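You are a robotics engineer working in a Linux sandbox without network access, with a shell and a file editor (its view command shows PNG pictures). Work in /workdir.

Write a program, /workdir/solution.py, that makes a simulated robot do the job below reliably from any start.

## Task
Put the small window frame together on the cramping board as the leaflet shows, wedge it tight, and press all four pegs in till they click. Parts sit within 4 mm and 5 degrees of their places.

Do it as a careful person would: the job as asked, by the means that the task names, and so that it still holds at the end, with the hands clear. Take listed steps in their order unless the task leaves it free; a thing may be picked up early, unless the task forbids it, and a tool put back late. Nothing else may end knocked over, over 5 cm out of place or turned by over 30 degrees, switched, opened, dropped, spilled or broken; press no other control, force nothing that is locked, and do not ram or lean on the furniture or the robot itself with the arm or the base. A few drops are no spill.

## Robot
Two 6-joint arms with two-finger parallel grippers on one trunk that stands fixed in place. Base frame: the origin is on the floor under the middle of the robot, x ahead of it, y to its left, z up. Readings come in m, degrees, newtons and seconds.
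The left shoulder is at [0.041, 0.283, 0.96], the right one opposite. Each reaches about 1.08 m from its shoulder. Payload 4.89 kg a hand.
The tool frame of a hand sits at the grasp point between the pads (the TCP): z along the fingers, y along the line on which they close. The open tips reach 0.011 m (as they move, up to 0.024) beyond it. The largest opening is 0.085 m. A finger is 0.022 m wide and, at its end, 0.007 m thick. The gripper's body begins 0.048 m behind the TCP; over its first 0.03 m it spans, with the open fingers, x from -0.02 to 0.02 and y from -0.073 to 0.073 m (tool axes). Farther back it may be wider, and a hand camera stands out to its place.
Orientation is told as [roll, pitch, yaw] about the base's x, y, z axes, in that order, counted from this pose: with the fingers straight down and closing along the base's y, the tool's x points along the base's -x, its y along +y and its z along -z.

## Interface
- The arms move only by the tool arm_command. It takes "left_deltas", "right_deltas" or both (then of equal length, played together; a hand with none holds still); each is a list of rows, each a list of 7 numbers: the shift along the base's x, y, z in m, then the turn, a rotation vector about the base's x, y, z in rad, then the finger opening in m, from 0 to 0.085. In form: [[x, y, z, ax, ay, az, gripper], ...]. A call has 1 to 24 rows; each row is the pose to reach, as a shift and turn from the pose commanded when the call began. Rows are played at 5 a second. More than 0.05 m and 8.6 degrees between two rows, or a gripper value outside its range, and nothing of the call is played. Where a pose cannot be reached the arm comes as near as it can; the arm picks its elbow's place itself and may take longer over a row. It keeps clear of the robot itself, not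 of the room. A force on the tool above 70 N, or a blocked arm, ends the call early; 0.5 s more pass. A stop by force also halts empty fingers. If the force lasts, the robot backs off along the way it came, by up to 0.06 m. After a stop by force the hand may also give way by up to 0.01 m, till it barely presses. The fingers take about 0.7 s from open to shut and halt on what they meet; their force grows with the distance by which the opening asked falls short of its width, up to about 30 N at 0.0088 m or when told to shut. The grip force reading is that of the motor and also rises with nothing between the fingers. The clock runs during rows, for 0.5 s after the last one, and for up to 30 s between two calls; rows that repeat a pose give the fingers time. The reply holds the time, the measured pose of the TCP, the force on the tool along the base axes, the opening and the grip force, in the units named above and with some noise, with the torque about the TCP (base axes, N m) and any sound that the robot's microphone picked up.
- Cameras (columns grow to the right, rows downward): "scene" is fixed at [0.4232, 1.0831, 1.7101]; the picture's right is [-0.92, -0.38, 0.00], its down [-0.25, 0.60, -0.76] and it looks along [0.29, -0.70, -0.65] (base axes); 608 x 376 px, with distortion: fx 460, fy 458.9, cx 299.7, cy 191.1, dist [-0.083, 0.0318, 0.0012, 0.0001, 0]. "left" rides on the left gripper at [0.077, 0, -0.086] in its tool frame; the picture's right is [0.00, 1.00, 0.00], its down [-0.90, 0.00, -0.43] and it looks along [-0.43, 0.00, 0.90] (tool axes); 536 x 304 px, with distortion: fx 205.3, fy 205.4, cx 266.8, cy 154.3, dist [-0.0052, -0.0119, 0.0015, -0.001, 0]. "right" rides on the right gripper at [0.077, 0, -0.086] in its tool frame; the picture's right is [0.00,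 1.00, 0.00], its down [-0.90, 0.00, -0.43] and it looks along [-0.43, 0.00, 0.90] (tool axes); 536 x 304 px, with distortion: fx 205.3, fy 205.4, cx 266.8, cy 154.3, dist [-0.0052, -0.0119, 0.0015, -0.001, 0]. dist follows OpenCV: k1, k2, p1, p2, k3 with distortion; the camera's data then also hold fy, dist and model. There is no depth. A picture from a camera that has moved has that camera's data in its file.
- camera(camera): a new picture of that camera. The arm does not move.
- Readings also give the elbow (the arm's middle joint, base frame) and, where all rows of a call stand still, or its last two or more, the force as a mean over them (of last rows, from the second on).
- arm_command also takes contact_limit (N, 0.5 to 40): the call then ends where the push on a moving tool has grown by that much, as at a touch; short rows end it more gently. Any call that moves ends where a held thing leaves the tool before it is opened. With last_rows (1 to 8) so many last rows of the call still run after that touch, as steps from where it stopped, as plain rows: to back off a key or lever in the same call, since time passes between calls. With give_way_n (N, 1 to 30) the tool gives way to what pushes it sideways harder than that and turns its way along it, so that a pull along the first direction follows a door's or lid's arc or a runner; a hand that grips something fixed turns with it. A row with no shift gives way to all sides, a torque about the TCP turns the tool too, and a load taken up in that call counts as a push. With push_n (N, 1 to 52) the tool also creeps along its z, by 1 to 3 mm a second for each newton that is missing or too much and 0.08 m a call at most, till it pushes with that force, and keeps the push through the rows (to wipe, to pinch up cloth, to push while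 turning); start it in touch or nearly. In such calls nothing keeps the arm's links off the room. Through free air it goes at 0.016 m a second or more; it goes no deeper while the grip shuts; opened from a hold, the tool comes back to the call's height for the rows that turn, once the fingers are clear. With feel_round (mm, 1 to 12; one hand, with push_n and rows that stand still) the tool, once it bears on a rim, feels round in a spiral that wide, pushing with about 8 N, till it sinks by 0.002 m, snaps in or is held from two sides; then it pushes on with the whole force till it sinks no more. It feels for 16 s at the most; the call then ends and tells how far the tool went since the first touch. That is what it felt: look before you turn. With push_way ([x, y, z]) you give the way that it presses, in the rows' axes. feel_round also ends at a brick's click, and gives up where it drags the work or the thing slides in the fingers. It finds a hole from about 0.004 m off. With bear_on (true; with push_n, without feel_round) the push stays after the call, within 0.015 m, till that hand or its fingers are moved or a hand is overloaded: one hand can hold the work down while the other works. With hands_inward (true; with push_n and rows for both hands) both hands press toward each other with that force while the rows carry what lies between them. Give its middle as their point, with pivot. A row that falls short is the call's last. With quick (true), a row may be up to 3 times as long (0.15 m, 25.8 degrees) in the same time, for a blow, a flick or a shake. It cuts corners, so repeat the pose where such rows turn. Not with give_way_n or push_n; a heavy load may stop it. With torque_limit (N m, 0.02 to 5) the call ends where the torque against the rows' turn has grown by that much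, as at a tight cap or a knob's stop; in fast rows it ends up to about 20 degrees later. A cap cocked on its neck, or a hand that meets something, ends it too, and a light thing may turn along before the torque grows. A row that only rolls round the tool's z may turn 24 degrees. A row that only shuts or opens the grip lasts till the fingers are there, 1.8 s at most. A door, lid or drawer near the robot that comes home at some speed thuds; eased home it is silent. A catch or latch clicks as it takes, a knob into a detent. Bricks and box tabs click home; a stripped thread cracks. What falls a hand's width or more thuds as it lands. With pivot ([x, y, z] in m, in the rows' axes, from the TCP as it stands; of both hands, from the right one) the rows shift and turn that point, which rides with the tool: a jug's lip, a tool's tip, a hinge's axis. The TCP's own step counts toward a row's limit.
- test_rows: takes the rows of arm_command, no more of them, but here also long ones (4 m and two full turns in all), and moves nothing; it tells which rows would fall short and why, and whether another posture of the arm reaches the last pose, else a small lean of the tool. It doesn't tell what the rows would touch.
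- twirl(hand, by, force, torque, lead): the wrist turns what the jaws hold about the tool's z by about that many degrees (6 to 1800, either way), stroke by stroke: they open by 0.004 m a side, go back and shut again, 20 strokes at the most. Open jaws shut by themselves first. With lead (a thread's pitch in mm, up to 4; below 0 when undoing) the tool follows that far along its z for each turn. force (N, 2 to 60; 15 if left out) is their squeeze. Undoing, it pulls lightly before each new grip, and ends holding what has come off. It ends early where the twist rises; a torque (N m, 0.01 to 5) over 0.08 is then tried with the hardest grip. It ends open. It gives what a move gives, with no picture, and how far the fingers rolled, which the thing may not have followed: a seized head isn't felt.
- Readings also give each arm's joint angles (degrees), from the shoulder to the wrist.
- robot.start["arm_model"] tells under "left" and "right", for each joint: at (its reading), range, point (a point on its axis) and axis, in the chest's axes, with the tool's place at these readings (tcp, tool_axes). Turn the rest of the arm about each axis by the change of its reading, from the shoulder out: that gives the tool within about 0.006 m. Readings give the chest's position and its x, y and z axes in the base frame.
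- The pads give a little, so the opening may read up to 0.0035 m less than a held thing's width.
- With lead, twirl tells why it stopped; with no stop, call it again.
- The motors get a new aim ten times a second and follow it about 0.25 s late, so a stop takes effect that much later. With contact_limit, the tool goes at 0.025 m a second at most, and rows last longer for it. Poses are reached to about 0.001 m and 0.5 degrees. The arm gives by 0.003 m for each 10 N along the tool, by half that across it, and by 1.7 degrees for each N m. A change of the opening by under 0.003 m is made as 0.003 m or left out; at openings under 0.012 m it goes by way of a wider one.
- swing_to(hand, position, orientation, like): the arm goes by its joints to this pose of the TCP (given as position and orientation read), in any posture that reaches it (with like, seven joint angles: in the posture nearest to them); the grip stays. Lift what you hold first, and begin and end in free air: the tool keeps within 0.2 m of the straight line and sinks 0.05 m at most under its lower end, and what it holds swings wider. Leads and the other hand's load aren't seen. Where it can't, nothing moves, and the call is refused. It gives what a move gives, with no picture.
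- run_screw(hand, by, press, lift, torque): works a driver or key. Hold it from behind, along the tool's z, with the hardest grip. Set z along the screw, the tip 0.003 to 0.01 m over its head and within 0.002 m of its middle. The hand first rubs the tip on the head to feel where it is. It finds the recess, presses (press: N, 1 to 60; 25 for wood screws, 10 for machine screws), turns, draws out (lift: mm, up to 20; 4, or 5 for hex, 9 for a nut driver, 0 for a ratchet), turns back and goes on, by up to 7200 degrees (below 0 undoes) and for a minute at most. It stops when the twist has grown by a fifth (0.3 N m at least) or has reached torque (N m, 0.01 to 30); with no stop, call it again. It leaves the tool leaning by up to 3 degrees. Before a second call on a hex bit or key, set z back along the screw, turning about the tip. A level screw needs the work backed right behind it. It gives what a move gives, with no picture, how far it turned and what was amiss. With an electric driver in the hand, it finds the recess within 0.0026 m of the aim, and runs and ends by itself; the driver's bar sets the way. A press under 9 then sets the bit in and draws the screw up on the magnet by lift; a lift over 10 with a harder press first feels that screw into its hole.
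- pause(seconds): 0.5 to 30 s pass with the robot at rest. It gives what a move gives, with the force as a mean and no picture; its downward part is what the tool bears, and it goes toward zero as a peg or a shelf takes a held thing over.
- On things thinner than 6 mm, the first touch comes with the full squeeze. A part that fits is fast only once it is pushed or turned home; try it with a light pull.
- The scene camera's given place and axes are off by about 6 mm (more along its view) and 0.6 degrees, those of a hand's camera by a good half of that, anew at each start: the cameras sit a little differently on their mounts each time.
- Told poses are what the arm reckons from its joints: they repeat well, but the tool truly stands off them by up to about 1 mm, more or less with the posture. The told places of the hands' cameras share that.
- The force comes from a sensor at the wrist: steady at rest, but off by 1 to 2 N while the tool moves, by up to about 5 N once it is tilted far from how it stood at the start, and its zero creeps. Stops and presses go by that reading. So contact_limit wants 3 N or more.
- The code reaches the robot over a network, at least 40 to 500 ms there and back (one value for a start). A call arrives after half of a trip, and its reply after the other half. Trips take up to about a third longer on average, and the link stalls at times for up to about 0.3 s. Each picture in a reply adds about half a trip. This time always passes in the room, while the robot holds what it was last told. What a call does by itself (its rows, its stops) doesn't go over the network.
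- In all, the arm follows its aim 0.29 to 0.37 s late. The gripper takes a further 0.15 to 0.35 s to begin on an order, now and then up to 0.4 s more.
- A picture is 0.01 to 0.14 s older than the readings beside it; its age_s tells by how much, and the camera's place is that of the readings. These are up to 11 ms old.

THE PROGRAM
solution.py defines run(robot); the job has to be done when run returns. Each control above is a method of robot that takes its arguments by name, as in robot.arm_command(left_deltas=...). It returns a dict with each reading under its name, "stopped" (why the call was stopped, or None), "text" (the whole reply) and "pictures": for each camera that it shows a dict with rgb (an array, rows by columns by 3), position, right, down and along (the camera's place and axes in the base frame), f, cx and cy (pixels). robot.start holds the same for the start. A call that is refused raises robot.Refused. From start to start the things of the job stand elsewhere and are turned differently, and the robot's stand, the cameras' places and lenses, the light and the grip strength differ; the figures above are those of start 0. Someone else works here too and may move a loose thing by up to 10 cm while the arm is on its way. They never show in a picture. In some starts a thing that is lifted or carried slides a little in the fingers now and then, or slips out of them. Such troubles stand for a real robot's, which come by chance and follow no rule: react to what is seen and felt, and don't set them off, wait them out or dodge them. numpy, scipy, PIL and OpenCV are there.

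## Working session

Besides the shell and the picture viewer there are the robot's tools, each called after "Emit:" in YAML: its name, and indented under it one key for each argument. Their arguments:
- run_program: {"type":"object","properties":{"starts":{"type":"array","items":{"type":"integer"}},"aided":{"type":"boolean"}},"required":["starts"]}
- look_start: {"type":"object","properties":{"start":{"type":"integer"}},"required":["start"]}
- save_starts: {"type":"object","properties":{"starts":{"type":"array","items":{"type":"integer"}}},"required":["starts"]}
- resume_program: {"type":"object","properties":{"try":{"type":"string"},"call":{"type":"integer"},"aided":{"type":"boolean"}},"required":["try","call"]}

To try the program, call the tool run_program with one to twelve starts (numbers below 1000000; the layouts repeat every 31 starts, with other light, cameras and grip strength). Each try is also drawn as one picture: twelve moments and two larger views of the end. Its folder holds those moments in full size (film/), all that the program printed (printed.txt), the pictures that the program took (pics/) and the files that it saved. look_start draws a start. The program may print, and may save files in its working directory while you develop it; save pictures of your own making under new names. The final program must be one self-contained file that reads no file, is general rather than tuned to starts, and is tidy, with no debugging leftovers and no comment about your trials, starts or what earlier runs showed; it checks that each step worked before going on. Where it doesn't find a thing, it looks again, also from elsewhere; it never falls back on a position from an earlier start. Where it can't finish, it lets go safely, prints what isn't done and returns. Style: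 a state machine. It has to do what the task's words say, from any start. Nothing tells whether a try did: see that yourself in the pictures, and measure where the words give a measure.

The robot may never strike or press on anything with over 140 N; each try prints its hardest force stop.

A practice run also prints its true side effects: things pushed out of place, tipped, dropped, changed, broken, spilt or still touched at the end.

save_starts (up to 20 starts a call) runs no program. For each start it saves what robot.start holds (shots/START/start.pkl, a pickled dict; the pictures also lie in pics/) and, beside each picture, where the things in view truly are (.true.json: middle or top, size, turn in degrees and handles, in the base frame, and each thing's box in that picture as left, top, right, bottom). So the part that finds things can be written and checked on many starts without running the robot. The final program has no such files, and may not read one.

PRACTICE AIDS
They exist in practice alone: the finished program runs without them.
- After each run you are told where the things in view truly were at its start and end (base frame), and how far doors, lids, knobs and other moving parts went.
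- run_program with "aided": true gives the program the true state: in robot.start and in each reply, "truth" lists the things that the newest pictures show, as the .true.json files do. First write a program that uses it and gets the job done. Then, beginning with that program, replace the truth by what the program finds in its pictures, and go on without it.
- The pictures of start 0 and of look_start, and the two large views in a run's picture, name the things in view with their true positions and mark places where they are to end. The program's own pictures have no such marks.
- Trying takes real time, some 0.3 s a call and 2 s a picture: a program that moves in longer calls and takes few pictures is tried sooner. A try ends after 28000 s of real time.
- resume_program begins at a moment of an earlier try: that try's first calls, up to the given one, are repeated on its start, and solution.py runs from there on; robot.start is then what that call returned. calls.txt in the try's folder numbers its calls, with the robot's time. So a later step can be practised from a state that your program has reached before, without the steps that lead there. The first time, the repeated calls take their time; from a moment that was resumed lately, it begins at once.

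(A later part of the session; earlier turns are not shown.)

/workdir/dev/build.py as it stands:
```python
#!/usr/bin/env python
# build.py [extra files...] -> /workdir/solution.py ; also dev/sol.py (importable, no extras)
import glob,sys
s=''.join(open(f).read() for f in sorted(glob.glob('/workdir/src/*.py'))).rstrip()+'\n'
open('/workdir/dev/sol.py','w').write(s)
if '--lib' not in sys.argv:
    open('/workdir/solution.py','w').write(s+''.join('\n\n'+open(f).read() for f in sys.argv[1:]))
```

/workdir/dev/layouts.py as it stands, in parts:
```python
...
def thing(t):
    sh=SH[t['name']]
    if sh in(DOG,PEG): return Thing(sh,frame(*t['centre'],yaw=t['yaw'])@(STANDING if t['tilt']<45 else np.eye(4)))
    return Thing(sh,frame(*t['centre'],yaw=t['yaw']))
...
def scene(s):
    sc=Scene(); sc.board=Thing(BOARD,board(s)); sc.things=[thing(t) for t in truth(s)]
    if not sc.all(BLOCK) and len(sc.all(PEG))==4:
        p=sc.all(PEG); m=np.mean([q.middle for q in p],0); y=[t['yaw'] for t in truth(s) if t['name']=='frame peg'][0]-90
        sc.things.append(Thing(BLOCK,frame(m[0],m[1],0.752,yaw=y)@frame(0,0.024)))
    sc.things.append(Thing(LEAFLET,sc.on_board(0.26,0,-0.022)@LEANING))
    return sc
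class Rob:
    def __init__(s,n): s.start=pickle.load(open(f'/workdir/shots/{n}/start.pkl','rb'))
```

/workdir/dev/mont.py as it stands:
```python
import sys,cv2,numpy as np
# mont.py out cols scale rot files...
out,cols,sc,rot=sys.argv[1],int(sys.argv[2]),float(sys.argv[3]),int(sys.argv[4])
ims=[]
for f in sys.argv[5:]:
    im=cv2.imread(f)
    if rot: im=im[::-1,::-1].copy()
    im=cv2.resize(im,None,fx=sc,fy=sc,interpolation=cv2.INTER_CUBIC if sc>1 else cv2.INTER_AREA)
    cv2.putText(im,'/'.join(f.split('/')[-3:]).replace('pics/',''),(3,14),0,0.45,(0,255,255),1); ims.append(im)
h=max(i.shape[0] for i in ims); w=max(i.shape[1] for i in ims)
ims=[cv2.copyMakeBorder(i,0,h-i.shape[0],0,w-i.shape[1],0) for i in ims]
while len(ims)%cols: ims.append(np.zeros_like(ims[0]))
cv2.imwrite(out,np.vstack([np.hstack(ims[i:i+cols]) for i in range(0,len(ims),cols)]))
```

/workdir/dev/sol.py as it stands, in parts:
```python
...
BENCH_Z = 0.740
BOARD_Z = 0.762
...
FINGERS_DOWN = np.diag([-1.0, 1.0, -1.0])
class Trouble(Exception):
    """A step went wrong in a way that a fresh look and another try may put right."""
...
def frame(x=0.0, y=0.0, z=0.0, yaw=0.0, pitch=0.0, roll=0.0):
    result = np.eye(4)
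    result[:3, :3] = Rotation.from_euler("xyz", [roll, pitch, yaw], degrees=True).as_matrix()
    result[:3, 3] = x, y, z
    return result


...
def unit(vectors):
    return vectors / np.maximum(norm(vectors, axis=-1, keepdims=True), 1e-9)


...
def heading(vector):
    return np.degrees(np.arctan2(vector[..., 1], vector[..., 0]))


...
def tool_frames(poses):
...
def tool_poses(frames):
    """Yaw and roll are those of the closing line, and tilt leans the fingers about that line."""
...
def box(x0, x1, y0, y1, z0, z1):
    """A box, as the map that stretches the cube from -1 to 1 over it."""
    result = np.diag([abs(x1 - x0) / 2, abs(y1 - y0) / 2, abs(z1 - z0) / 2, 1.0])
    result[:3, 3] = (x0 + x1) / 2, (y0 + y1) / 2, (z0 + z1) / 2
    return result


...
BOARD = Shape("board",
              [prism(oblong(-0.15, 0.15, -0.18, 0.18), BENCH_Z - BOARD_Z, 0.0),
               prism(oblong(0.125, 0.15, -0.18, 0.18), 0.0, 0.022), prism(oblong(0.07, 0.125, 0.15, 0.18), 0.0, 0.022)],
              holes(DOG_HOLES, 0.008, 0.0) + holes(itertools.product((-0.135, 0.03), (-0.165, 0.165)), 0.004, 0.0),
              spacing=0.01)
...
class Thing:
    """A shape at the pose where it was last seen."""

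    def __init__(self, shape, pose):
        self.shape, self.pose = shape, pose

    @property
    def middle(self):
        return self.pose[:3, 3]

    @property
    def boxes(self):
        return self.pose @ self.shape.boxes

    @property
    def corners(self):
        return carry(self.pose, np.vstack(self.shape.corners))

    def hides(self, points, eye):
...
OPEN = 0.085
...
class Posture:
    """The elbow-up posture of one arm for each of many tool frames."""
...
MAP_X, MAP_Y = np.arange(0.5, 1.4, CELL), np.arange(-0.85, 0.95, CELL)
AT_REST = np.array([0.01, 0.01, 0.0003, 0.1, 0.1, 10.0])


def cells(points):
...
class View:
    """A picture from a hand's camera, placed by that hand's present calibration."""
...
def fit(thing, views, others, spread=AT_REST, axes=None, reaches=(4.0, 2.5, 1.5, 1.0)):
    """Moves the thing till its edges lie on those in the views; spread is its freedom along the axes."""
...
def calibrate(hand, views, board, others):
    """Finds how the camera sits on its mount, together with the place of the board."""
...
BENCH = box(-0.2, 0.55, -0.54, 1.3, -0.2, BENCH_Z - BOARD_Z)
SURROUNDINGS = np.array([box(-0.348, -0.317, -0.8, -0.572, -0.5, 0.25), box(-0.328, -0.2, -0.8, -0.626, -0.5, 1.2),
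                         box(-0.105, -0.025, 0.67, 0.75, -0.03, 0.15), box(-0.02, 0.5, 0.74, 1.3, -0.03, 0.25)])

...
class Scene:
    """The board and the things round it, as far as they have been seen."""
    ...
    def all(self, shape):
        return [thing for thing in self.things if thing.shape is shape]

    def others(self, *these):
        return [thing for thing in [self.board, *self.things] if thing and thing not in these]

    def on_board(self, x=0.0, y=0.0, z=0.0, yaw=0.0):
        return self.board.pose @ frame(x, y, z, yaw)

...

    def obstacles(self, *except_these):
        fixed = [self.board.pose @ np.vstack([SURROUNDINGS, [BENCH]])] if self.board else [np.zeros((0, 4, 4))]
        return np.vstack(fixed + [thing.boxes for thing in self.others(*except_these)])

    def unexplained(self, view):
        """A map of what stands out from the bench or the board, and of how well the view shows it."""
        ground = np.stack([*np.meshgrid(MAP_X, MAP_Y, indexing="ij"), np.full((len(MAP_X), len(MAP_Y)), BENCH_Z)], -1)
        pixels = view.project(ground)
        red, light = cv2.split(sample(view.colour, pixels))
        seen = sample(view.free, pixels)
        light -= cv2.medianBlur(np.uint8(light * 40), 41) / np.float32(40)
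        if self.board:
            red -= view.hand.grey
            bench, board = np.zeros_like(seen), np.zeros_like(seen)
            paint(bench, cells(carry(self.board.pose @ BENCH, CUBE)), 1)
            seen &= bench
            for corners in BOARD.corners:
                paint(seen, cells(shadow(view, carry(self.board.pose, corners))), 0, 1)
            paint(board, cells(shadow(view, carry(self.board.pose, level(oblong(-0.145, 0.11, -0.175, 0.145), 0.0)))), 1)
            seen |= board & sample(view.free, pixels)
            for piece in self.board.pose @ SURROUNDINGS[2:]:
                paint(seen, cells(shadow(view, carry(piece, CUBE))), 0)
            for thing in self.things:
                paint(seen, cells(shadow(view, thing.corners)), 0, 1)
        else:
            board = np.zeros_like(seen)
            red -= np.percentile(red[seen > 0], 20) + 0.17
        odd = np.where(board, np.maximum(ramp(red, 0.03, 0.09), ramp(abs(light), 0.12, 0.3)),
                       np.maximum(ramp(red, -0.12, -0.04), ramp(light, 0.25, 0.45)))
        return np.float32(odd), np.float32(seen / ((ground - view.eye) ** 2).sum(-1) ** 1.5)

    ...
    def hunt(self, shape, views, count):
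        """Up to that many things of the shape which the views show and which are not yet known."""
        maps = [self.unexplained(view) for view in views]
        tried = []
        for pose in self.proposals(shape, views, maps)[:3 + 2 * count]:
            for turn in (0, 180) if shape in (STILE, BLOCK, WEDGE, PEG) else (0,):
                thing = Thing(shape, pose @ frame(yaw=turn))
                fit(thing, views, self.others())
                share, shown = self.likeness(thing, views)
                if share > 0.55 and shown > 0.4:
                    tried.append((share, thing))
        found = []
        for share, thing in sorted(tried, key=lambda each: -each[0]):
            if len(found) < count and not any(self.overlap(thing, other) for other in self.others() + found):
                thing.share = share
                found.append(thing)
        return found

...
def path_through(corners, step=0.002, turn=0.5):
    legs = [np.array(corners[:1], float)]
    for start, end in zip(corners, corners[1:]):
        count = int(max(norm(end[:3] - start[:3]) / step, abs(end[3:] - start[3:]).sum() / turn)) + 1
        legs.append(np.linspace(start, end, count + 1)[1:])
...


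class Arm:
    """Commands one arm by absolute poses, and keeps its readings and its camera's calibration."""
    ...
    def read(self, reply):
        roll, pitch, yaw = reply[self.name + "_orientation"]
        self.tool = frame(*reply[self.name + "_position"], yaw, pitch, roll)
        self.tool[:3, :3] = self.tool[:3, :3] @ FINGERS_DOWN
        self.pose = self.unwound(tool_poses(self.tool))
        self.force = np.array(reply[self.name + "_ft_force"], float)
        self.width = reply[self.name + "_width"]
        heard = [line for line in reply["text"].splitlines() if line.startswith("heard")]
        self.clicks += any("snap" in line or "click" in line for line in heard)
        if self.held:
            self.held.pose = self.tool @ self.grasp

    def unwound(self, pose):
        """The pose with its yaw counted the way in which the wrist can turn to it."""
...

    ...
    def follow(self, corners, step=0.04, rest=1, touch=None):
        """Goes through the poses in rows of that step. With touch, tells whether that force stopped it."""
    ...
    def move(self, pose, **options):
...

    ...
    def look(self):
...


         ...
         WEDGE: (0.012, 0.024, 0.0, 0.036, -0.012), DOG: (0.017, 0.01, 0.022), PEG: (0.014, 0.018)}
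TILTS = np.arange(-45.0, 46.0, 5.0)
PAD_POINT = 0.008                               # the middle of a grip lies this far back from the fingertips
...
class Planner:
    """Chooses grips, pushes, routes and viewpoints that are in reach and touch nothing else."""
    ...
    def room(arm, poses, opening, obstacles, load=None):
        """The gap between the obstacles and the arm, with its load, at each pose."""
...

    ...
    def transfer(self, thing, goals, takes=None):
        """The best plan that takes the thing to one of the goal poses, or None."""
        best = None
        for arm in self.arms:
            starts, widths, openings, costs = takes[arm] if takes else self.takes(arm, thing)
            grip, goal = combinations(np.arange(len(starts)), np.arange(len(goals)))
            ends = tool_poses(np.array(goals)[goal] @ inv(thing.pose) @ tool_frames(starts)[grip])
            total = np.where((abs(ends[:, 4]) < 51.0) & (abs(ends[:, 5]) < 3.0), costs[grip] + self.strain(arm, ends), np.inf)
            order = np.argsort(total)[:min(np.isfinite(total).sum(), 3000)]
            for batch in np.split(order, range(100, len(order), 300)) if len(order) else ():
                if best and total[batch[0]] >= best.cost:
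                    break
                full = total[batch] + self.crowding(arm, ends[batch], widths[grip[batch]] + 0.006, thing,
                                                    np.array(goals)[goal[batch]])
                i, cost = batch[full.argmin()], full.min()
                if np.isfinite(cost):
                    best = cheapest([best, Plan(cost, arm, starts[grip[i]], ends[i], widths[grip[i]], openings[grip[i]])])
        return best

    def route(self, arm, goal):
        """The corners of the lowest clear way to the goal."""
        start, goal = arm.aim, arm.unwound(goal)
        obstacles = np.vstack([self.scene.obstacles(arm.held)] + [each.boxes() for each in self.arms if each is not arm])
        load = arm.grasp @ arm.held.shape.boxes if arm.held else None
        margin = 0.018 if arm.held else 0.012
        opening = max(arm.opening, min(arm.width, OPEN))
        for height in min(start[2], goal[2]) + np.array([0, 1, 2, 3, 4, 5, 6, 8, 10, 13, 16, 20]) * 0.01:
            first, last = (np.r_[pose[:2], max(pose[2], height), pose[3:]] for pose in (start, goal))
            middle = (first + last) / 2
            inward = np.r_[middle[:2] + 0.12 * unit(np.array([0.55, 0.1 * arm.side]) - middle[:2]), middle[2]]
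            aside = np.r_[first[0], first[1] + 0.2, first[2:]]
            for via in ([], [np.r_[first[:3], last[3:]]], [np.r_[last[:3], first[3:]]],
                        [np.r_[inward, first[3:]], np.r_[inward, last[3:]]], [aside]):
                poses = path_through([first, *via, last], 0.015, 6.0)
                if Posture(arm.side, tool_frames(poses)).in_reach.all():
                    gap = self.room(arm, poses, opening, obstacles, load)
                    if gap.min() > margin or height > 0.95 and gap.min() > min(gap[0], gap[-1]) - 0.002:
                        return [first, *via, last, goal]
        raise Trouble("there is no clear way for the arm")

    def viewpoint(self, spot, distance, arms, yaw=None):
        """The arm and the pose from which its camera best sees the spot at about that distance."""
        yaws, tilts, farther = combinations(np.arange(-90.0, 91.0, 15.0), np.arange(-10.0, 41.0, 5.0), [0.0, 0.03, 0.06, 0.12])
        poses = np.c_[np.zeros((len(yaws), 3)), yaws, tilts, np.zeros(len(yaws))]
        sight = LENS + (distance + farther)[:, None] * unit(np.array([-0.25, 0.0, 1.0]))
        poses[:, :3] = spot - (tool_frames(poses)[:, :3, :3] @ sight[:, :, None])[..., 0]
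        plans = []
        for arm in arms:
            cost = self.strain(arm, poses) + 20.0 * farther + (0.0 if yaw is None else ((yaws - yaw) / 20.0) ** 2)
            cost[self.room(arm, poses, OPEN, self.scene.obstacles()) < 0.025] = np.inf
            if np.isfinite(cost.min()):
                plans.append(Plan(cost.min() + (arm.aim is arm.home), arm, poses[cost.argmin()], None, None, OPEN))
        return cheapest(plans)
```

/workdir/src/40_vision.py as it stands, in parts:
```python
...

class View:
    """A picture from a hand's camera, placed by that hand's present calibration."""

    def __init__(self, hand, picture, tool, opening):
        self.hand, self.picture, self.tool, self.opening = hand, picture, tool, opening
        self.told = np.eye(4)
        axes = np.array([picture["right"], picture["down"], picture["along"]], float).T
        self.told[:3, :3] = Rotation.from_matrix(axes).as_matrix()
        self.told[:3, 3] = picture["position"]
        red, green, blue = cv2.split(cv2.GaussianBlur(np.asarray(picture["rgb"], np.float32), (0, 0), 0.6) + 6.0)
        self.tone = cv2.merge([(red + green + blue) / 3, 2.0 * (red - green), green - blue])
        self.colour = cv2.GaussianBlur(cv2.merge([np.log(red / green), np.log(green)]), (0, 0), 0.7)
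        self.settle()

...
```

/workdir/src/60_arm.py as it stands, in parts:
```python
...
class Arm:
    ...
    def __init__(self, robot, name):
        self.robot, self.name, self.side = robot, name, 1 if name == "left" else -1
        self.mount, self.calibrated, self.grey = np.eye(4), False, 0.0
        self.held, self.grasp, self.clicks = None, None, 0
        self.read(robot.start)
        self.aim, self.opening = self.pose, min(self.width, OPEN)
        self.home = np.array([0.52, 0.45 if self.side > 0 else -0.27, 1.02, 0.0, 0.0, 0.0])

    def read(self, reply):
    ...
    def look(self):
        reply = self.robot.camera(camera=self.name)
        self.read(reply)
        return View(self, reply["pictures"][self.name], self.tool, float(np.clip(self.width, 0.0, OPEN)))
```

```bash
cd /workdir/src && python - <<'E'
s=open('70_plan.py').read()
a=s.index('    def route(self'); b=s.index('    def viewpoint')
s=s[:a]+'''    def route(self, arm, goal):
        """The corners of the lowest clear way to the goal."""
        start, goal = arm.aim, arm.unwound(goal)
        low = self.scene.obstacles(arm.held, post=False)
        tall = np.vstack([self.scene.post()] + [other.boxes() for other in self.arms if other is not arm])
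        load = arm.grasp @ arm.held.shape.boxes if arm.held else None
        opening = max(arm.opening, min(arm.width, OPEN))
        for height in min(start[2], goal[2]) + np.array([0, 1, 2, 3, 4, 5, 6, 8, 10, 13, 16, 20]) * 0.01:
            first, last = (np.r_[pose[:2], max(pose[2], height), pose[3:]] for pose in (start, goal))
            middle = (first + last) / 2
            inward = np.r_[middle[:2] + 0.12 * unit(np.array([0.55, 0.1 * arm.side]) - middle[:2]), middle[2]]
            for via in ([], [np.r_[first[:3], last[3:]]], [np.r_[last[:3], first[3:]]],
                        [np.r_[inward, first[3:]], np.r_[inward, last[3:]]]):
                poses = path_through([first, *via, last], 0.015, 6.0)
                if (Posture(arm.side, tool_frames(poses)).in_reach.all()
                        and self.room(arm, poses, opening, low, load).min() > (0.018 if arm.held else 0.012)
                        and self.room(arm, poses, opening, tall, load).min() > 0.0005):
                    return [first, *via, last, goal]
        raise Trouble("there is no clear way for the arm")

'''+s[b:]
s=s.replace("cost.min() + (arm.aim is arm.home)","cost.min() + 0.5 * arm.parked")
s=s.replace("TILTS = np.arange(-45.0, 46.0, 5.0)","TILTS = np.arange(-45.0, 56.0, 5.0)").replace("(abs(ends[:, 4]) < 51.0)","(abs(ends[:, 4]) < 56.0)")
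open('70_plan.py','w').write(s)
s=open('50_scene.py').read()
s=s.replace('''SURROUNDINGS = np.array([box(-0.348, -0.317, -0.8, -0.572, -0.5, 0.25), box(-0.328, -0.2, -0.8, -0.626, -0.5, 1.2),
                         box(-0.105, -0.025, 0.67, 0.75, -0.03, 0.15), box(-0.02, 0.5, 0.74, 1.3, -0.03, 0.25)])''',
'''POST = np.array([box(-0.348, -0.317, -0.8, -0.572, -0.5, 0.25), box(-0.328, -0.2, -0.8, -0.626, -0.5, 1.2)])
OTHER_WORK = np.array([box(-0.105, -0.025, 0.67, 0.75, -0.03, 0.15), box(-0.02, 0.5, 0.74, 1.3, -0.03, 0.25)])''')
s=s.replace('''    def obstacles(self, *except_these):
        fixed = [self.board.pose @ np.vstack([SURROUNDINGS, [BENCH]])] if self.board else [np.zeros((0, 4, 4))]
        return np.vstack(fixed + [thing.boxes for thing in self.others(*except_these)])
''','''    def post(self):
        return self.board.pose @ POST

    def obstacles(self, *except_these, post=True):
        return np.vstack([self.board.pose @ np.vstack([[BENCH], OTHER_WORK])] + [self.post()] * post
                         + [thing.boxes for thing in self.others(*except_these)])
''')
s=s.replace("SURROUNDINGS[2:]","OTHER_WORK")
s=s.replace('''                fit(thing, views, self.others())
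''','''                fit(thing, views, self.others(), AT_REST if self.board else UNCALIBRATED)
''')
open('50_scene.py','w').write(s)
s=open('40_vision.py').read()
s=s.replace('''AT_REST = np.array([0.01, 0.01, 0.0003, 0.1, 0.1, 10.0])
''','''AT_REST = np.array([0.01, 0.01, 0.0003, 0.1, 0.1, 10.0])
UNCALIBRATED = np.array([0.01, 0.01, 0.003, 0.5, 0.5, 10.0])
''')
open('40_vision.py','w').write(s)
s=open('60_arm.py').read()
s=s.replace('''    def boxes(self):''','''    @property
    def parked(self):
        return norm(self.aim[:3] - self.home[:3]) < 0.01

    def boxes(self):''')
open('60_arm.py','w').write(s)
E
cat > 80_job.py <<'E'
# ---------------------------------------------------------------- the job

# Spots of the bench to look at, in the board's frame, for the left and for the right arm.
SURVEY = {1: [(-0.07, 0.42), (0.1, 0.5), (0.22, 0.3)], -1: [(-0.07, -0.33), (0.1, -0.38), (0.23, -0.2)]}


class Job:
    def __init__(self, robot):
        self.robot = robot
        self.arms = [Arm(robot, "left"), Arm(robot, "right")]
        self.scene = Scene()
        self.planner = Planner(self.scene, self.arms)

    def travel(self, arm, pose, rest=1):
        for other in self.arms:
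            if other is not arm and not other.parked:
                other.follow(self.planner.route(other, other.home))
        arm.follow(self.planner.route(arm, pose), rest=rest)

    def look_at(self, spot, distance, arms=None, yaw=None):
        plan = self.planner.viewpoint(spot, distance, arms or self.arms, yaw)
        if not plan:
            raise Trouble("there is no place to look from")
        plan.arm.opening = OPEN
        self.travel(plan.arm, plan.start, rest=2)
        return plan.arm.look()

    def find_board(self):
        left, right = self.arms
        for arm in self.arms:
            arm.opening = OPEN
            arm.follow([np.r_[arm.aim[0] - 0.02, arm.home[1], max(arm.aim[2], arm.home[2]), arm.aim[3:]], arm.home])
        for x, y in ((0.7, 0.08), (0.7, 0.3), (0.62, 0.0), (0.8, 0.15)):
            left.move(np.array([x, y, 1.05, 0.0, 5.0, 0.0]), rest=2)
            for board in self.scene.hunt(BOARD, [left.look()], 1):
                self.scene.board = Thing(BOARD, frame(*board.middle[:2], BOARD_Z, heading(board.pose[:3, 0])))
                return

    def survey(self):
        views = []
        for arm in self.arms:
            side = arm.side
            own = [self.look_at(self.scene.on_board(x, y * side)[:3, 3], distance, [arm], yaw * side)
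                   for x, y, distance, yaw in ((0.0, 0.03, 0.33, 0), (-0.02, 0.0, 0.28, -80), (-0.07, 0.08, 0.2, 0),
                                               (-0.02, 0.13, 0.28, 80))]
            calibrate(arm, own, self.scene.board, [])
            views += own + [self.look_at(self.scene.on_board(x, y, BENCH_Z - BOARD_Z)[:3, 3], 0.33, [arm], 0)
                            for x, y in SURVEY[side]]
        return views
E
cd /workdir && cat > dev/x_log.py <<'E'
import pickle as _pk, time as _tm, traceback as _tb
_LOG=[]
_look=Arm.look
def _logged(self):
    reply=self.robot.camera(camera=self.name); self.read(reply)
    p=reply["pictures"][self.name]; w=float(np.clip(self.width,0.0,OPEN))
    _LOG.append(dict(hand=self.name,picture={k:v for k,v in p.items() if k!='rgb'},tool=self.tool,opening=w,truth=reply.get('truth'),time=reply['time'],mount=self.mount,grey=self.grey))
    return View(self,p,self.tool,w)
Arm.look=_logged
E
cat > dev/x_survey.py <<'E'
def run(robot):
    j=Job(robot)
    try:
        j.find_board(); print(j.scene.board.middle); j.survey(); print(j.scene.board.middle,heading(j.scene.board.pose[:3,0]))
        for a in j.arms: print(a.mount[:3,3]*1000,Rotation.from_matrix(a.mount[:3,:3]).as_rotvec(degrees=True))
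    except Exception: print(_tb.format_exc())
    _pk.dump(_LOG,open('log.pkl','wb'))
E
cat > dev/mock.py <<'E'
# kinematic stand-in for the robot: checks row limits, no physics
from layouts import *
class Mock:
    def __init__(s,n):
        s.start=pickle.load(open(f'/workdir/shots/{n}/start.pkl','rb')); s.st=dict(s.start); s.t=0; s.calls=0
        s.T={h:frame(*s.st[h+'_position'],*s.st[h+'_orientation'][::-1])@np.diag([-1,1,-1,1.]) for h in('left','right')}; s.w={'left':.085,'right':.085}; s.trace=[]
    def rep(s):
        r=dict(s.st); r['text']=''; r['time']=s.t; r['stopped']=None
        for h,T in s.T.items():
            r[h+'_position']=T[:3,3].tolist(); r[h+'_orientation']=Rotation.from_matrix(T[:3,:3]@FINGERS_DOWN).as_euler('xyz',degrees=True).tolist(); r[h+'_width']=s.w[h]
        return r
    def arm_command(s,**k):
        for h in('left','right'):
            if h+'_deltas' in k:
                d=np.array(k[h+'_deltas']); assert 1<=len(d)<=24; e=np.diff(np.vstack([np.zeros(7),d]),axis=0)
                assert norm(e[:,:3],axis=1).max()<0.05 and np.degrees(norm(e[:,3:6],axis=1)).max()<8.6,e
                T=s.T[h].copy(); T[:3,3]+=d[-1,:3]; T[:3,:3]=Rotation.from_rotvec(d[-1,3:6]).as_matrix()@T[:3,:3]; s.T[h]=T; s.w[h]=d[-1,6]; s.t+=0.2*len(d)+0.8; s.calls+=1
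        return s.rep()
    def camera(s,camera): s.trace.append((camera,tool_poses(s.T[camera]))); return s.rep()
E
cat > dev/t_survey.py <<'E'
from mock import *
import sol,time
np.set_printoptions(precision=3,suppress=True,linewidth=200)
sol.calibrate=lambda *a:None
for s in (0,4,17,27,13,7,1):
    m=Mock(s); j=Job(m); t=time.time()
    for arm in j.arms: arm.follow([np.r_[arm.aim[0] - 0.02, arm.home[1], max(arm.aim[2], arm.home[2]), arm.aim[3:]], arm.home])
    j.scene.board=Thing(BOARD,board(s)); j.survey(); print(s,m.t,m.calls,time.time()-t)
    if s in(0,13):
        for c,p in m.trace: print('  ',c,p)
E
python dev/build.py dev/x_log.py dev/x_survey.py && cd dev && python t_survey.py
```

```text
0 48.800000000000004 17 0.393002986907959
   left [ 0.779  0.05   0.995  0.     5.    -0.   ]
   left [  0.785   0.011   0.948 -75.     -0.     -0.   ]
   left [ 0.761  0.1    0.87   0.    -0.    -0.   ]
   left [ 0.785  0.159  0.948 75.    -0.    -0.   ]
   left [ 0.73   0.44   0.974  0.    -0.    -0.   ]
   left [ 0.879  0.52   0.973  0.     5.    -0.   ]
   left [ 0.959  0.32   0.965  0.    15.    -0.   ]
   right [ 0.779 -0.01   0.995  0.     5.     0.   ]
   right [ 0.781  0.013  0.948 75.     5.     0.   ]
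   right [ 0.761 -0.06   0.87   0.    -0.     0.   ]
   right [  0.785  -0.119   0.948 -75.     -0.      0.   ]
   right [ 0.73  -0.31   0.974  0.    -0.     0.   ]
   right [ 0.879 -0.36   0.973  0.     5.     0.   ]
   right [ 0.95  -0.18   0.959  0.    20.     0.   ]
4 50.20000000000002 17 0.35909104347229004
17 51.20000000000002 17 0.37070441246032715
27 50.20000000000002 17 0.35981249809265137
13 51.60000000000002 17 0.3644251823425293
   left [ 0.77  -0.1    0.981  0.    20.    -0.   ]
   left [  0.819  -0.077   0.94  -75.     20.     -0.   ]
   left [ 0.802 -0.05   0.872  0.     5.     0.   ]
   left [  0.833   0.041   0.943  90.    -10.      0.   ]
   left [0.78  0.29  0.974 0.    0.    0.   ]
   left [ 0.909  0.37   0.97   0.    10.     0.   ]
   left [ 0.971  0.17   0.951  0.    25.     0.   ]
   right [ 0.829 -0.16   0.995  0.     5.     0.   ]
   right [ 0.835 -0.121  0.948 75.    -0.     0.   ]
   right [ 0.811 -0.21   0.87   0.    -0.     0.   ]
   right [  0.835  -0.269   0.948 -75.     -0.      0.   ]
   right [ 0.78  -0.46   0.974 -0.    -0.     0.   ]
   right [ 0.909 -0.51   0.97  -0.    10.     0.   ]
   right [ 0.981 -0.33   0.951 -0.    25.     0.   ]
7 49.60000000000001 17 0.3523709774017334
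1 48.60000000000001 17 0.3537099361419678
```

Emit:
run_program:
  starts: [2,4,7,13]
  aided: true

```text
start 2: the program ran to its end; ended at 10 s after 4 calls; force stops 0; side effects: none; picture: runs/010_start2/film.png
truly, at the start (base frame, m): frame stile middle [0.842, 0.151, 0.755], turned 166.0 degrees; frame rail middle [0.729, -0.358, 0.755], turned -4.0 degrees; cramp wedge middle [0.877, 0.388, 0.752], turned -12.0 degrees; frame stile middle [0.911, 0.264, 0.755], turned -177.0 degrees; frame rail middle [0.762, -0.47, 0.755], turned -161.0 degrees; cramp wedge middle [0.865, 0.332, 0.752], turned 1.0 degrees; round dog middle [0.996, -0.304, 0.77], turned -125.0 degrees; round dog middle [0.892, -0.288, 0.752], turned -93.0 degrees; frame peg middle [0.889, -0.326, 0.773], turned 0.0 degrees; frame peg middle [0.889, -0.37, 0.773], turned 0.0 degrees; frame peg middle [0.889, -0.414, 0.773], turned 0.0 degrees; frame peg middle [0.889, -0.458, 0.773], turned 0.0 degrees; peg block middle [0.913, -0.392, 0.752], turned -90.0 degrees
truly, at the end (base frame, m): frame stile middle [0.842, 0.151, 0.755], turned 166.0 degrees; frame rail middle [0.729, -0.358, 0.755], turned -4.0 degrees; cramp wedge middle [0.877, 0.388, 0.752], turned -12.0 degrees; frame stile middle [0.911, 0.264, 0.755], turned -177.0 degrees; frame rail middle [0.762, -0.47, 0.755], turned -161.0 degrees; cramp wedge middle [0.865, 0.332, 0.752], turned 1.0 degrees; round dog middle [0.996, -0.304, 0.77], turned -125.0 degrees; round dog middle [0.892, -0.288, 0.752], turned -93.0 degrees; frame peg middle [0.889, -0.326, 0.773], turned 0.0 degrees; frame peg middle [0.889, -0.37, 0.773], turned 0.0 degrees; frame peg middle [0.889, -0.414, 0.773], turned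 0.0 degrees; frame peg middle [0.889, -0.458, 0.773], turned 0.0 degrees
Traceback (most recent call last):
  File "solution.py", line 966, in run
    j.find_board(); print(j.scene.board.middle); j.survey(); print(j.scene.board.middle,heading(j.scene.board.pose[:3,0]))
    ~~~~~~~~~~~~^^
  File "solution.py", line 935, in find_board
    for board in self.scene.hunt(BOARD, [left.look()], 1):
                                         ~~~~~~~~~^^
  File "solution.py", line 956, in _logged
    reply=self.robot.camera(camera=self.name); self.read(reply)
                                               ~~~~~~~~~^^^^^^^
  File "solution.py", line 672, in read
    roll, pitch, yaw = reply[self.name + "_orientation"]
                       ~~~~~^^^^^^^^^^^^^^^^^^^^^^^^^^^^
KeyError: 'left_orientation'

start 4: the program ran to its end; ended at 9 s after 4 calls; force stops 0; side effects: none; picture: runs/010_start4/film.png
truly, at the start (base frame, m): frame stile middle [0.77, 0.301, 0.755], turned 19.0 degrees; frame rail middle [0.717, -0.231, 0.755], turned -13.0 degrees; cramp wedge middle [0.794, 0.443, 0.752], turned -2.0 degrees; frame stile middle [0.787, 0.58, 0.755], turned -4.0 degrees; frame rail middle [0.769, -0.404, 0.755], turned -104.0 degrees; cramp wedge middle [1.091, 0.359, 0.752], turned 125.0 degrees; round dog middle [0.978, -0.093, 0.77], turned -96.0 degrees; round dog middle [1.056, -0.347, 0.77], turned -132.0 degrees; frame peg middle [0.879, -0.212, 0.773], turned -3.0 degrees; frame peg middle [0.877, -0.256, 0.773], turned -3.0 degrees; frame peg middle [0.875, -0.3, 0.773], turned -3.0 degrees; frame peg middle [0.873, -0.344, 0.773], turned -3.0 degrees; power switch middle [0.394, -0.67, 0.875], turned to 90.0 degrees (shut 0.0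, open 90.0); baluster middle [0.738, 0.73, 0.829], turned -90.0 degrees
truly, at the end (base frame, m): frame stile middle [0.77, 0.301, 0.755], turned 19.0 degrees; frame rail middle [0.717, -0.231, 0.755], turned -13.0 degrees; cramp wedge middle [0.794, 0.443, 0.752], turned -2.0 degrees; frame stile middle [0.787, 0.58, 0.755], turned -4.0 degrees; frame rail middle [0.769, -0.404, 0.755], turned -104.0 degrees; cramp wedge middle [1.091, 0.359, 0.752], turned 125.0 degrees; round dog middle [0.978, -0.093, 0.77], turned -96.0 degrees; round dog middle [1.056, -0.347, 0.77], turned -132.0 degrees; frame peg middle [0.879, -0.212, 0.773], turned -3.0 degrees; frame peg middle [0.877, -0.256, 0.773], turned -3.0 degrees; frame peg middle [0.875, -0.3, 0.773], turned -3.0 degrees; frame peg middle [0.873, -0.344, 0.773], turned -3.0 degrees; power switch middle [0.394, -0.67, 0.875], turned to 90.0 degrees (shut 0.0, open 90.0)
truly, parts that move: power switch turns from 0 (shut) to 90 (open) degrees: 90 at the start, 90 to 90 on the way, 90 at the end
Traceback (most recent call last):
  File "solution.py", line 966, in run
    j.find_board(); print(j.scene.board.middle); j.survey(); print(j.scene.board.middle,heading(j.scene.board.pose[:3,0]))
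    ~~~~~~~~~~~~^^
  File "solution.py", line 935, in find_board
    for board in self.scene.hunt(BOARD, [left.look()], 1):
                                         ~~~~~~~~~^^
  File "solution.py", line 956, in _logged
    reply=self.robot.camera(camera=self.name); self.read(reply)
                                               ~~~~~~~~~^^^^^^^
  File "solution.py", line 672, in read
    roll, pitch, yaw = reply[self.name + "_orientation"]
                       ~~~~~^^^^^^^^^^^^^^^^^^^^^^^^^^^^
KeyError: 'left_orientation'

start 7: the program ran to its end; ended at 9 s after 4 calls; force stops 0; side effects: none; picture: runs/010_start7/film.png
truly, at the start (base frame, m): frame stile middle [0.943, 0.212, 0.755], turned -95.0 degrees; frame rail middle [0.764, -0.353, 0.755], turned -13.0 degrees; cramp wedge middle [0.72, 0.221, 0.752], turned -84.0 degrees; frame stile middle [0.862, 0.236, 0.755], turned 90.0 degrees; frame rail middle [0.783, -0.51, 0.755], turned -112.0 degrees; cramp wedge middle [0.727, 0.379, 0.752], turned 139.0 degrees; round dog middle [0.944, -0.325, 0.77], turned -117.0 degrees; round dog middle [1.134, -0.377, 0.77], turned 86.0 degrees; frame peg middle [0.91, -0.408, 0.773], turned -1.0 degrees; frame peg middle [0.91, -0.452, 0.773], turned -1.0 degrees; frame peg middle [0.909, -0.496, 0.773], turned -1.0 degrees; frame peg middle [0.909, -0.54, 0.773], turned -1.0 degrees
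truly, at the end (base frame, m): frame stile middle [0.943, 0.212, 0.755], turned -95.0 degrees; frame rail middle [0.764, -0.353, 0.755], turned -13.0 degrees; cramp wedge middle [0.72, 0.221, 0.752], turned -84.0 degrees; frame stile middle [0.862, 0.236, 0.755], turned 90.0 degrees; frame rail middle [0.783, -0.51, 0.755], turned -112.0 degrees; cramp wedge middle [0.727, 0.379, 0.752], turned 139.0 degrees; round dog middle [0.944, -0.325, 0.77], turned -117.0 degrees; round dog middle [1.134, -0.377, 0.77], turned 86.0 degrees; frame peg middle [0.91, -0.408, 0.773], turned -1.0 degrees; frame peg middle [0.91, -0.452, 0.773], turned -1.0 degrees; frame peg middle [0.909, -0.496, 0.773], turned -1.0 degrees; frame peg middle [0.909, -0.54, 0.773], turned -1.0 degrees
Traceback (most recent call last):
  File "solution.py", line 966, in run
    j.find_board(); print(j.scene.board.middle); j.survey(); print(j.scene.board.middle,heading(j.scene.board.pose[:3,0]))
    ~~~~~~~~~~~~^^
  File "solution.py", line 935, in find_board
    for board in self.scene.hunt(BOARD, [left.look()], 1):
                                         ~~~~~~~~~^^
  File "solution.py", line 956, in _logged
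    reply=self.robot.camera(camera=self.name); self.read(reply)
                                               ~~~~~~~~~^^^^^^^
  File "solution.py", line 672, in read
    roll, pitch, yaw = reply[self.name + "_orientation"]
                       ~~~~~^^^^^^^^^^^^^^^^^^^^^^^^^^^^
KeyError: 'left_orientation'

start 13: the program ran to its end; ended at 9 s after 4 calls; force stops 0; side effects: none; picture: runs/010_start13/film.png
truly, at the start (base frame, m): frame stile middle [0.862, 0.13, 0.755], turned 176.0 degrees; frame rail middle [0.793, -0.424, 0.755], turned 0.0 degrees; cramp wedge middle [0.76, 0.298, 0.752], turned -130.0 degrees; frame stile middle [0.826, 0.196, 0.755], turned -179.0 degrees; frame rail middle [0.759, -0.565, 0.755], turned 7.0 degrees; cramp wedge middle [1.039, 0.263, 0.752], turned -68.0 degrees; round dog middle [0.919, -0.599, 0.77], turned -90.0 degrees; round dog middle [1.073, -0.418, 0.77], turned -117.0 degrees; frame peg middle [0.937, -0.337, 0.773], turned 0.0 degrees; frame peg middle [0.936, -0.381, 0.773], turned 0.0 degrees; frame peg middle [0.936, -0.425, 0.773], turned 0.0 degrees; frame peg middle [0.936, -0.469, 0.773], turned 0.0 degrees; peg block middle [0.96, -0.403, 0.752], turned -90.0 degrees
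truly, at the end (base frame, m): frame stile middle [0.862, 0.13, 0.755], turned 176.0 degrees; frame rail middle [0.793, -0.424, 0.755], turned 0.0 degrees; cramp wedge middle [0.76, 0.298, 0.752], turned -130.0 degrees; frame stile middle [0.826, 0.196, 0.755], turned -179.0 degrees; frame rail middle [0.759, -0.565, 0.755], turned 7.0 degrees; cramp wedge middle [1.039, 0.263, 0.752], turned -68.0 degrees; round dog middle [0.919, -0.599, 0.77], turned -90.0 degrees; round dog middle [1.073, -0.418, 0.77], turned -117.0 degrees; frame peg middle [0.937, -0.337, 0.773], turned 0.0 degrees; frame peg middle [0.936, -0.381, 0.773], turned 0.0 degrees; frame peg middle [0.936, -0.425, 0.773], turned 0.0 degrees; frame peg middle [0.936, -0.469, 0.773], turned 0.0 degrees
Traceback (most recent call last):
  File "solution.py", line 966, in run
    j.find_board(); print(j.scene.board.middle); j.survey(); print(j.scene.board.middle,heading(j.scene.board.pose[:3,0]))
    ~~~~~~~~~~~~^^
  File "solution.py", line 935, in find_board
    for board in self.scene.hunt(BOARD, [left.look()], 1):
                                         ~~~~~~~~~^^
  File "solution.py", line 956, in _logged
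    reply=self.robot.camera(camera=self.name); self.read(reply)
                                               ~~~~~~~~~^^^^^^^
  File "solution.py", line 672, in read
    roll, pitch, yaw = reply[self.name + "_orientation"]
                       ~~~~~^^^^^^^^^^^^^^^^^^^^^^^^^^^^
KeyError: 'left_orientation'
```

```bash
ls /workdir/runs /workdir/runs/010*
```

```text
/workdir/runs:
002_start1
004_start0
005_start0
006_start0
007_start0
008_start0
009_start0
010_start13
010_start2
010_start4
010_start7

/workdir/runs/010_start13:
calls.txt
film
film.png
log.pkl
pics
printed.txt
solution.py

/workdir/runs/010_start2:
calls.txt
film
film.png
log.pkl
pics
printed.txt
solution.py

/workdir/runs/010_start4:
calls.txt
film
film.png
log.pkl
pics
printed.txt
solution.py

/workdir/runs/010_start7:
calls.txt
film
film.png
log.pkl
pics
printed.txt
solution.py
```

```bash
cd /workdir && python - <<'E'
s=open('src/60_arm.py').read()
s=s.replace('''        reply = self.robot.camera(camera=self.name)
        self.read(reply)
        return View(self, reply["pictures"][self.name], self.tool, float(np.clip(self.width, 0.0, OPEN)))
''','''        picture = self.robot.camera(camera=self.name)["pictures"][self.name]
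        self.tool = camera_frame(picture) @ inv(self.lens)
        if self.held:
            self.held.pose = self.tool @ self.grasp
        return View(self, picture, self.tool, float(np.clip(self.width, 0.0, OPEN)))
''')
s=s.replace('''        self.aim, self.opening = self.pose, min(self.width, OPEN)
''','''        self.aim, self.opening = self.pose, min(self.width, OPEN)
        self.lens = inv(self.tool) @ camera_frame(robot.start["pictures"][name])
''')
open('src/60_arm.py','w').write(s)
s=open('src/40_vision.py').read()
s=s.replace('''        self.told = np.eye(4)
        axes = np.array([picture["right"], picture["down"], picture["along"]], float).T
        self.told[:3, :3] = Rotation.from_matrix(axes).as_matrix()
        self.told[:3, 3] = picture["position"]
''','''        self.told = camera_frame(picture)
''')
s=s.replace('''class View:''','''def camera_frame(picture):
    result = frame(*picture["position"])
    result[:3, :3] = Rotation.from_matrix(np.array([picture["right"], picture["down"], picture["along"]]).T).as_matrix()
    return result


class View:''')
open('src/40_vision.py','w').write(s)
E
cat > dev/x_log.py <<'E'
import pickle as _pk, time as _tm, traceback as _tb
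_LOG=[]
class _Spy:
    def __init__(s,r): s.r=r; s.start=r.start; s.time=r.start['time']; s.truth=r.start.get('truth'); s.n=0
    def __getattr__(s,k):
        f=getattr(s.r,k)
        def g(**kw):
            rep=f(**kw); s.n+=1; s.time=rep.get('time',s.time); s.last=rep
            if k=='camera': s.truth=rep.get('truth')
            return rep
        return g
_look=Arm.look
def _logged(self):
    v=_look(self)
    _LOG.append(dict(hand=self.name,picture={k:x for k,x in v.picture.items() if k!='rgb'},tool=v.tool,opening=v.opening,truth=self.robot.truth,time=self.robot.time,mount=self.mount,grey=self.grey,n=self.robot.n))
    return v
Arm.look=_logged
E
sed -i 's/j=Job(robot)/j=Job(_Spy(robot))/' dev/x_survey.py
python - <<'E'
s=open('/workdir/dev/mock.py').read()
s=s.replace("s.trace.append((camera,tool_poses(s.T[camera]))); return s.rep()","""
        s.trace.append((camera,tool_poses(s.T[camera]))); p=dict(s.start['pictures'][camera]); C=s.T[camera]@s.lens[camera]
        p['position']=C[:3,3]; p['right'],p['down'],p['along']=C[:3,:3].T; return {'pictures':{camera:p}}""").replace("s.trace=[]","s.trace=[]; s.lens={h:inv(s.T[h])@camera_frame(s.start['pictures'][h]) for h in s.T}")
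open('/workdir/dev/mock.py','w').write(s)
E
python dev/build.py dev/x_log.py dev/x_survey.py && cd dev && python t_survey.py | tail -3
```

```text
   right [ 0.981 -0.33   0.951 -0.    25.     0.   ]
7 49.60000000000001 17 0.3296840190887451
1 48.60000000000001 17 0.3419382572174072
```

Emit:
run_program:
  starts: [2,13]
  aided: true

```text
start 2: the program ran to its end; ended at 67 s after 33 calls; force stops 0; side effects: none; picture: runs/011_start2/film.png
truly, at the start (base frame, m): frame stile middle [0.842, 0.151, 0.755], turned 166.0 degrees; frame rail middle [0.729, -0.358, 0.755], turned -4.0 degrees; cramp wedge middle [0.877, 0.388, 0.752], turned -12.0 degrees; frame stile middle [0.911, 0.264, 0.755], turned -177.0 degrees; frame rail middle [0.762, -0.47, 0.755], turned -161.0 degrees; cramp wedge middle [0.865, 0.332, 0.752], turned 1.0 degrees; round dog middle [0.996, -0.304, 0.77], turned -125.0 degrees; round dog middle [0.892, -0.288, 0.752], turned -93.0 degrees; frame peg middle [0.889, -0.326, 0.773], turned 0.0 degrees; frame peg middle [0.889, -0.37, 0.773], turned 0.0 degrees; frame peg middle [0.889, -0.414, 0.773], turned 0.0 degrees; frame peg middle [0.889, -0.458, 0.773], turned 0.0 degrees; peg block middle [0.913, -0.392, 0.752], turned -90.0 degrees
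truly, at the end (base frame, m): frame stile middle [0.842, 0.151, 0.755], turned 166.0 degrees; frame rail middle [0.729, -0.358, 0.755], turned -4.0 degrees; cramp wedge middle [0.877, 0.388, 0.752], turned -12.0 degrees; frame stile middle [0.911, 0.264, 0.755], turned -177.0 degrees; frame rail middle [0.762, -0.47, 0.755], turned -161.0 degrees; cramp wedge middle [0.865, 0.332, 0.752], turned 1.0 degrees; round dog middle [0.996, -0.304, 0.77], turned -125.0 degrees; round dog middle [0.892, -0.288, 0.752], turned -93.0 degrees; frame peg middle [0.889, -0.326, 0.773], turned 0.0 degrees; frame peg middle [0.889, -0.37, 0.773], turned 0.0 degrees; frame peg middle [0.889, -0.414, 0.773], turned 0.0 degrees; frame peg middle [0.889, -0.458, 0.773], turned 0.0 degrees; peg block middle [0.913, -0.392, 0.752], turned -90.0 degrees; leaflet middle [1.146, -0.064, 0.873], turned -88.0 degrees
[ 0.80571888 -0.08535663  0.762     ]
[ 0.80350541 -0.07963929  0.762     ] 0.12818988873724158
[ 0.3039785   0.50890768 -3.72124281] [0.08808702 0.51212315 0.26124936]
[-1.60323757 -2.85553997 -0.47000515] [ 0.26342066 -0.10398822  0.56060441]

start 13: the program ran to its end; ended at 55 s after 33 calls; force stops 0; side effects: none; picture: runs/011_start13/film.png
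truly, at the start (base frame, m): frame stile middle [0.862, 0.13, 0.755], turned 176.0 degrees; frame rail middle [0.793, -0.424, 0.755], turned 0.0 degrees; cramp wedge middle [0.76, 0.298, 0.752], turned -130.0 degrees; frame stile middle [0.826, 0.196, 0.755], turned -179.0 degrees; frame rail middle [0.759, -0.565, 0.755], turned 7.0 degrees; cramp wedge middle [1.039, 0.263, 0.752], turned -68.0 degrees; round dog middle [0.919, -0.599, 0.77], turned -90.0 degrees; round dog middle [1.073, -0.418, 0.77], turned -117.0 degrees; frame peg middle [0.937, -0.337, 0.773], turned 0.0 degrees; frame peg middle [0.936, -0.381, 0.773], turned 0.0 degrees; frame peg middle [0.936, -0.425, 0.773], turned 0.0 degrees; frame peg middle [0.936, -0.469, 0.773], turned 0.0 degrees; peg block middle [0.96, -0.403, 0.752], turned -90.0 degrees
truly, at the end (base frame, m): frame stile middle [0.862, 0.13, 0.755], turned 176.0 degrees; frame rail middle [0.793, -0.424, 0.755], turned 0.0 degrees; cramp wedge middle [0.76, 0.298, 0.752], turned -130.0 degrees; frame stile middle [0.826, 0.196, 0.755], turned -179.0 degrees; frame rail middle [0.759, -0.565, 0.755], turned 7.0 degrees; cramp wedge middle [1.039, 0.263, 0.752], turned -68.0 degrees; round dog middle [0.919, -0.599, 0.77], turned -90.0 degrees; round dog middle [1.073, -0.418, 0.77], turned -117.0 degrees; frame peg middle [0.937, -0.337, 0.773], turned 0.0 degrees; frame peg middle [0.936, -0.381, 0.773], turned 0.0 degrees; frame peg middle [0.936, -0.425, 0.773], turned 0.0 degrees; frame peg middle [0.936, -0.469, 0.773], turned 0.0 degrees; peg block middle [0.96, -0.403, 0.752], turned -90.0 degrees; leaflet middle [1.143, -0.071, 0.873], turned -95.0 degrees
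[ 0.84715046 -0.12837828  0.762     ]
[ 0.8528305  -0.12919178  0.762     ] -0.013422104352552195
[-0.82504014  4.09465968 -4.9759803 ] [-0.38231658 -0.10784553 -0.14371871]
[ 1.64737352  1.64729615 -0.2133955 ] [ 0.33352781  0.04773957 -0.15315189]
```

```bash
cd /workdir; python dev/mont.py v/a.png 4 0.85 1 $(ls runs/011_start2/pics/*.png | grep -v 000_)
```

```text
(no output)
```

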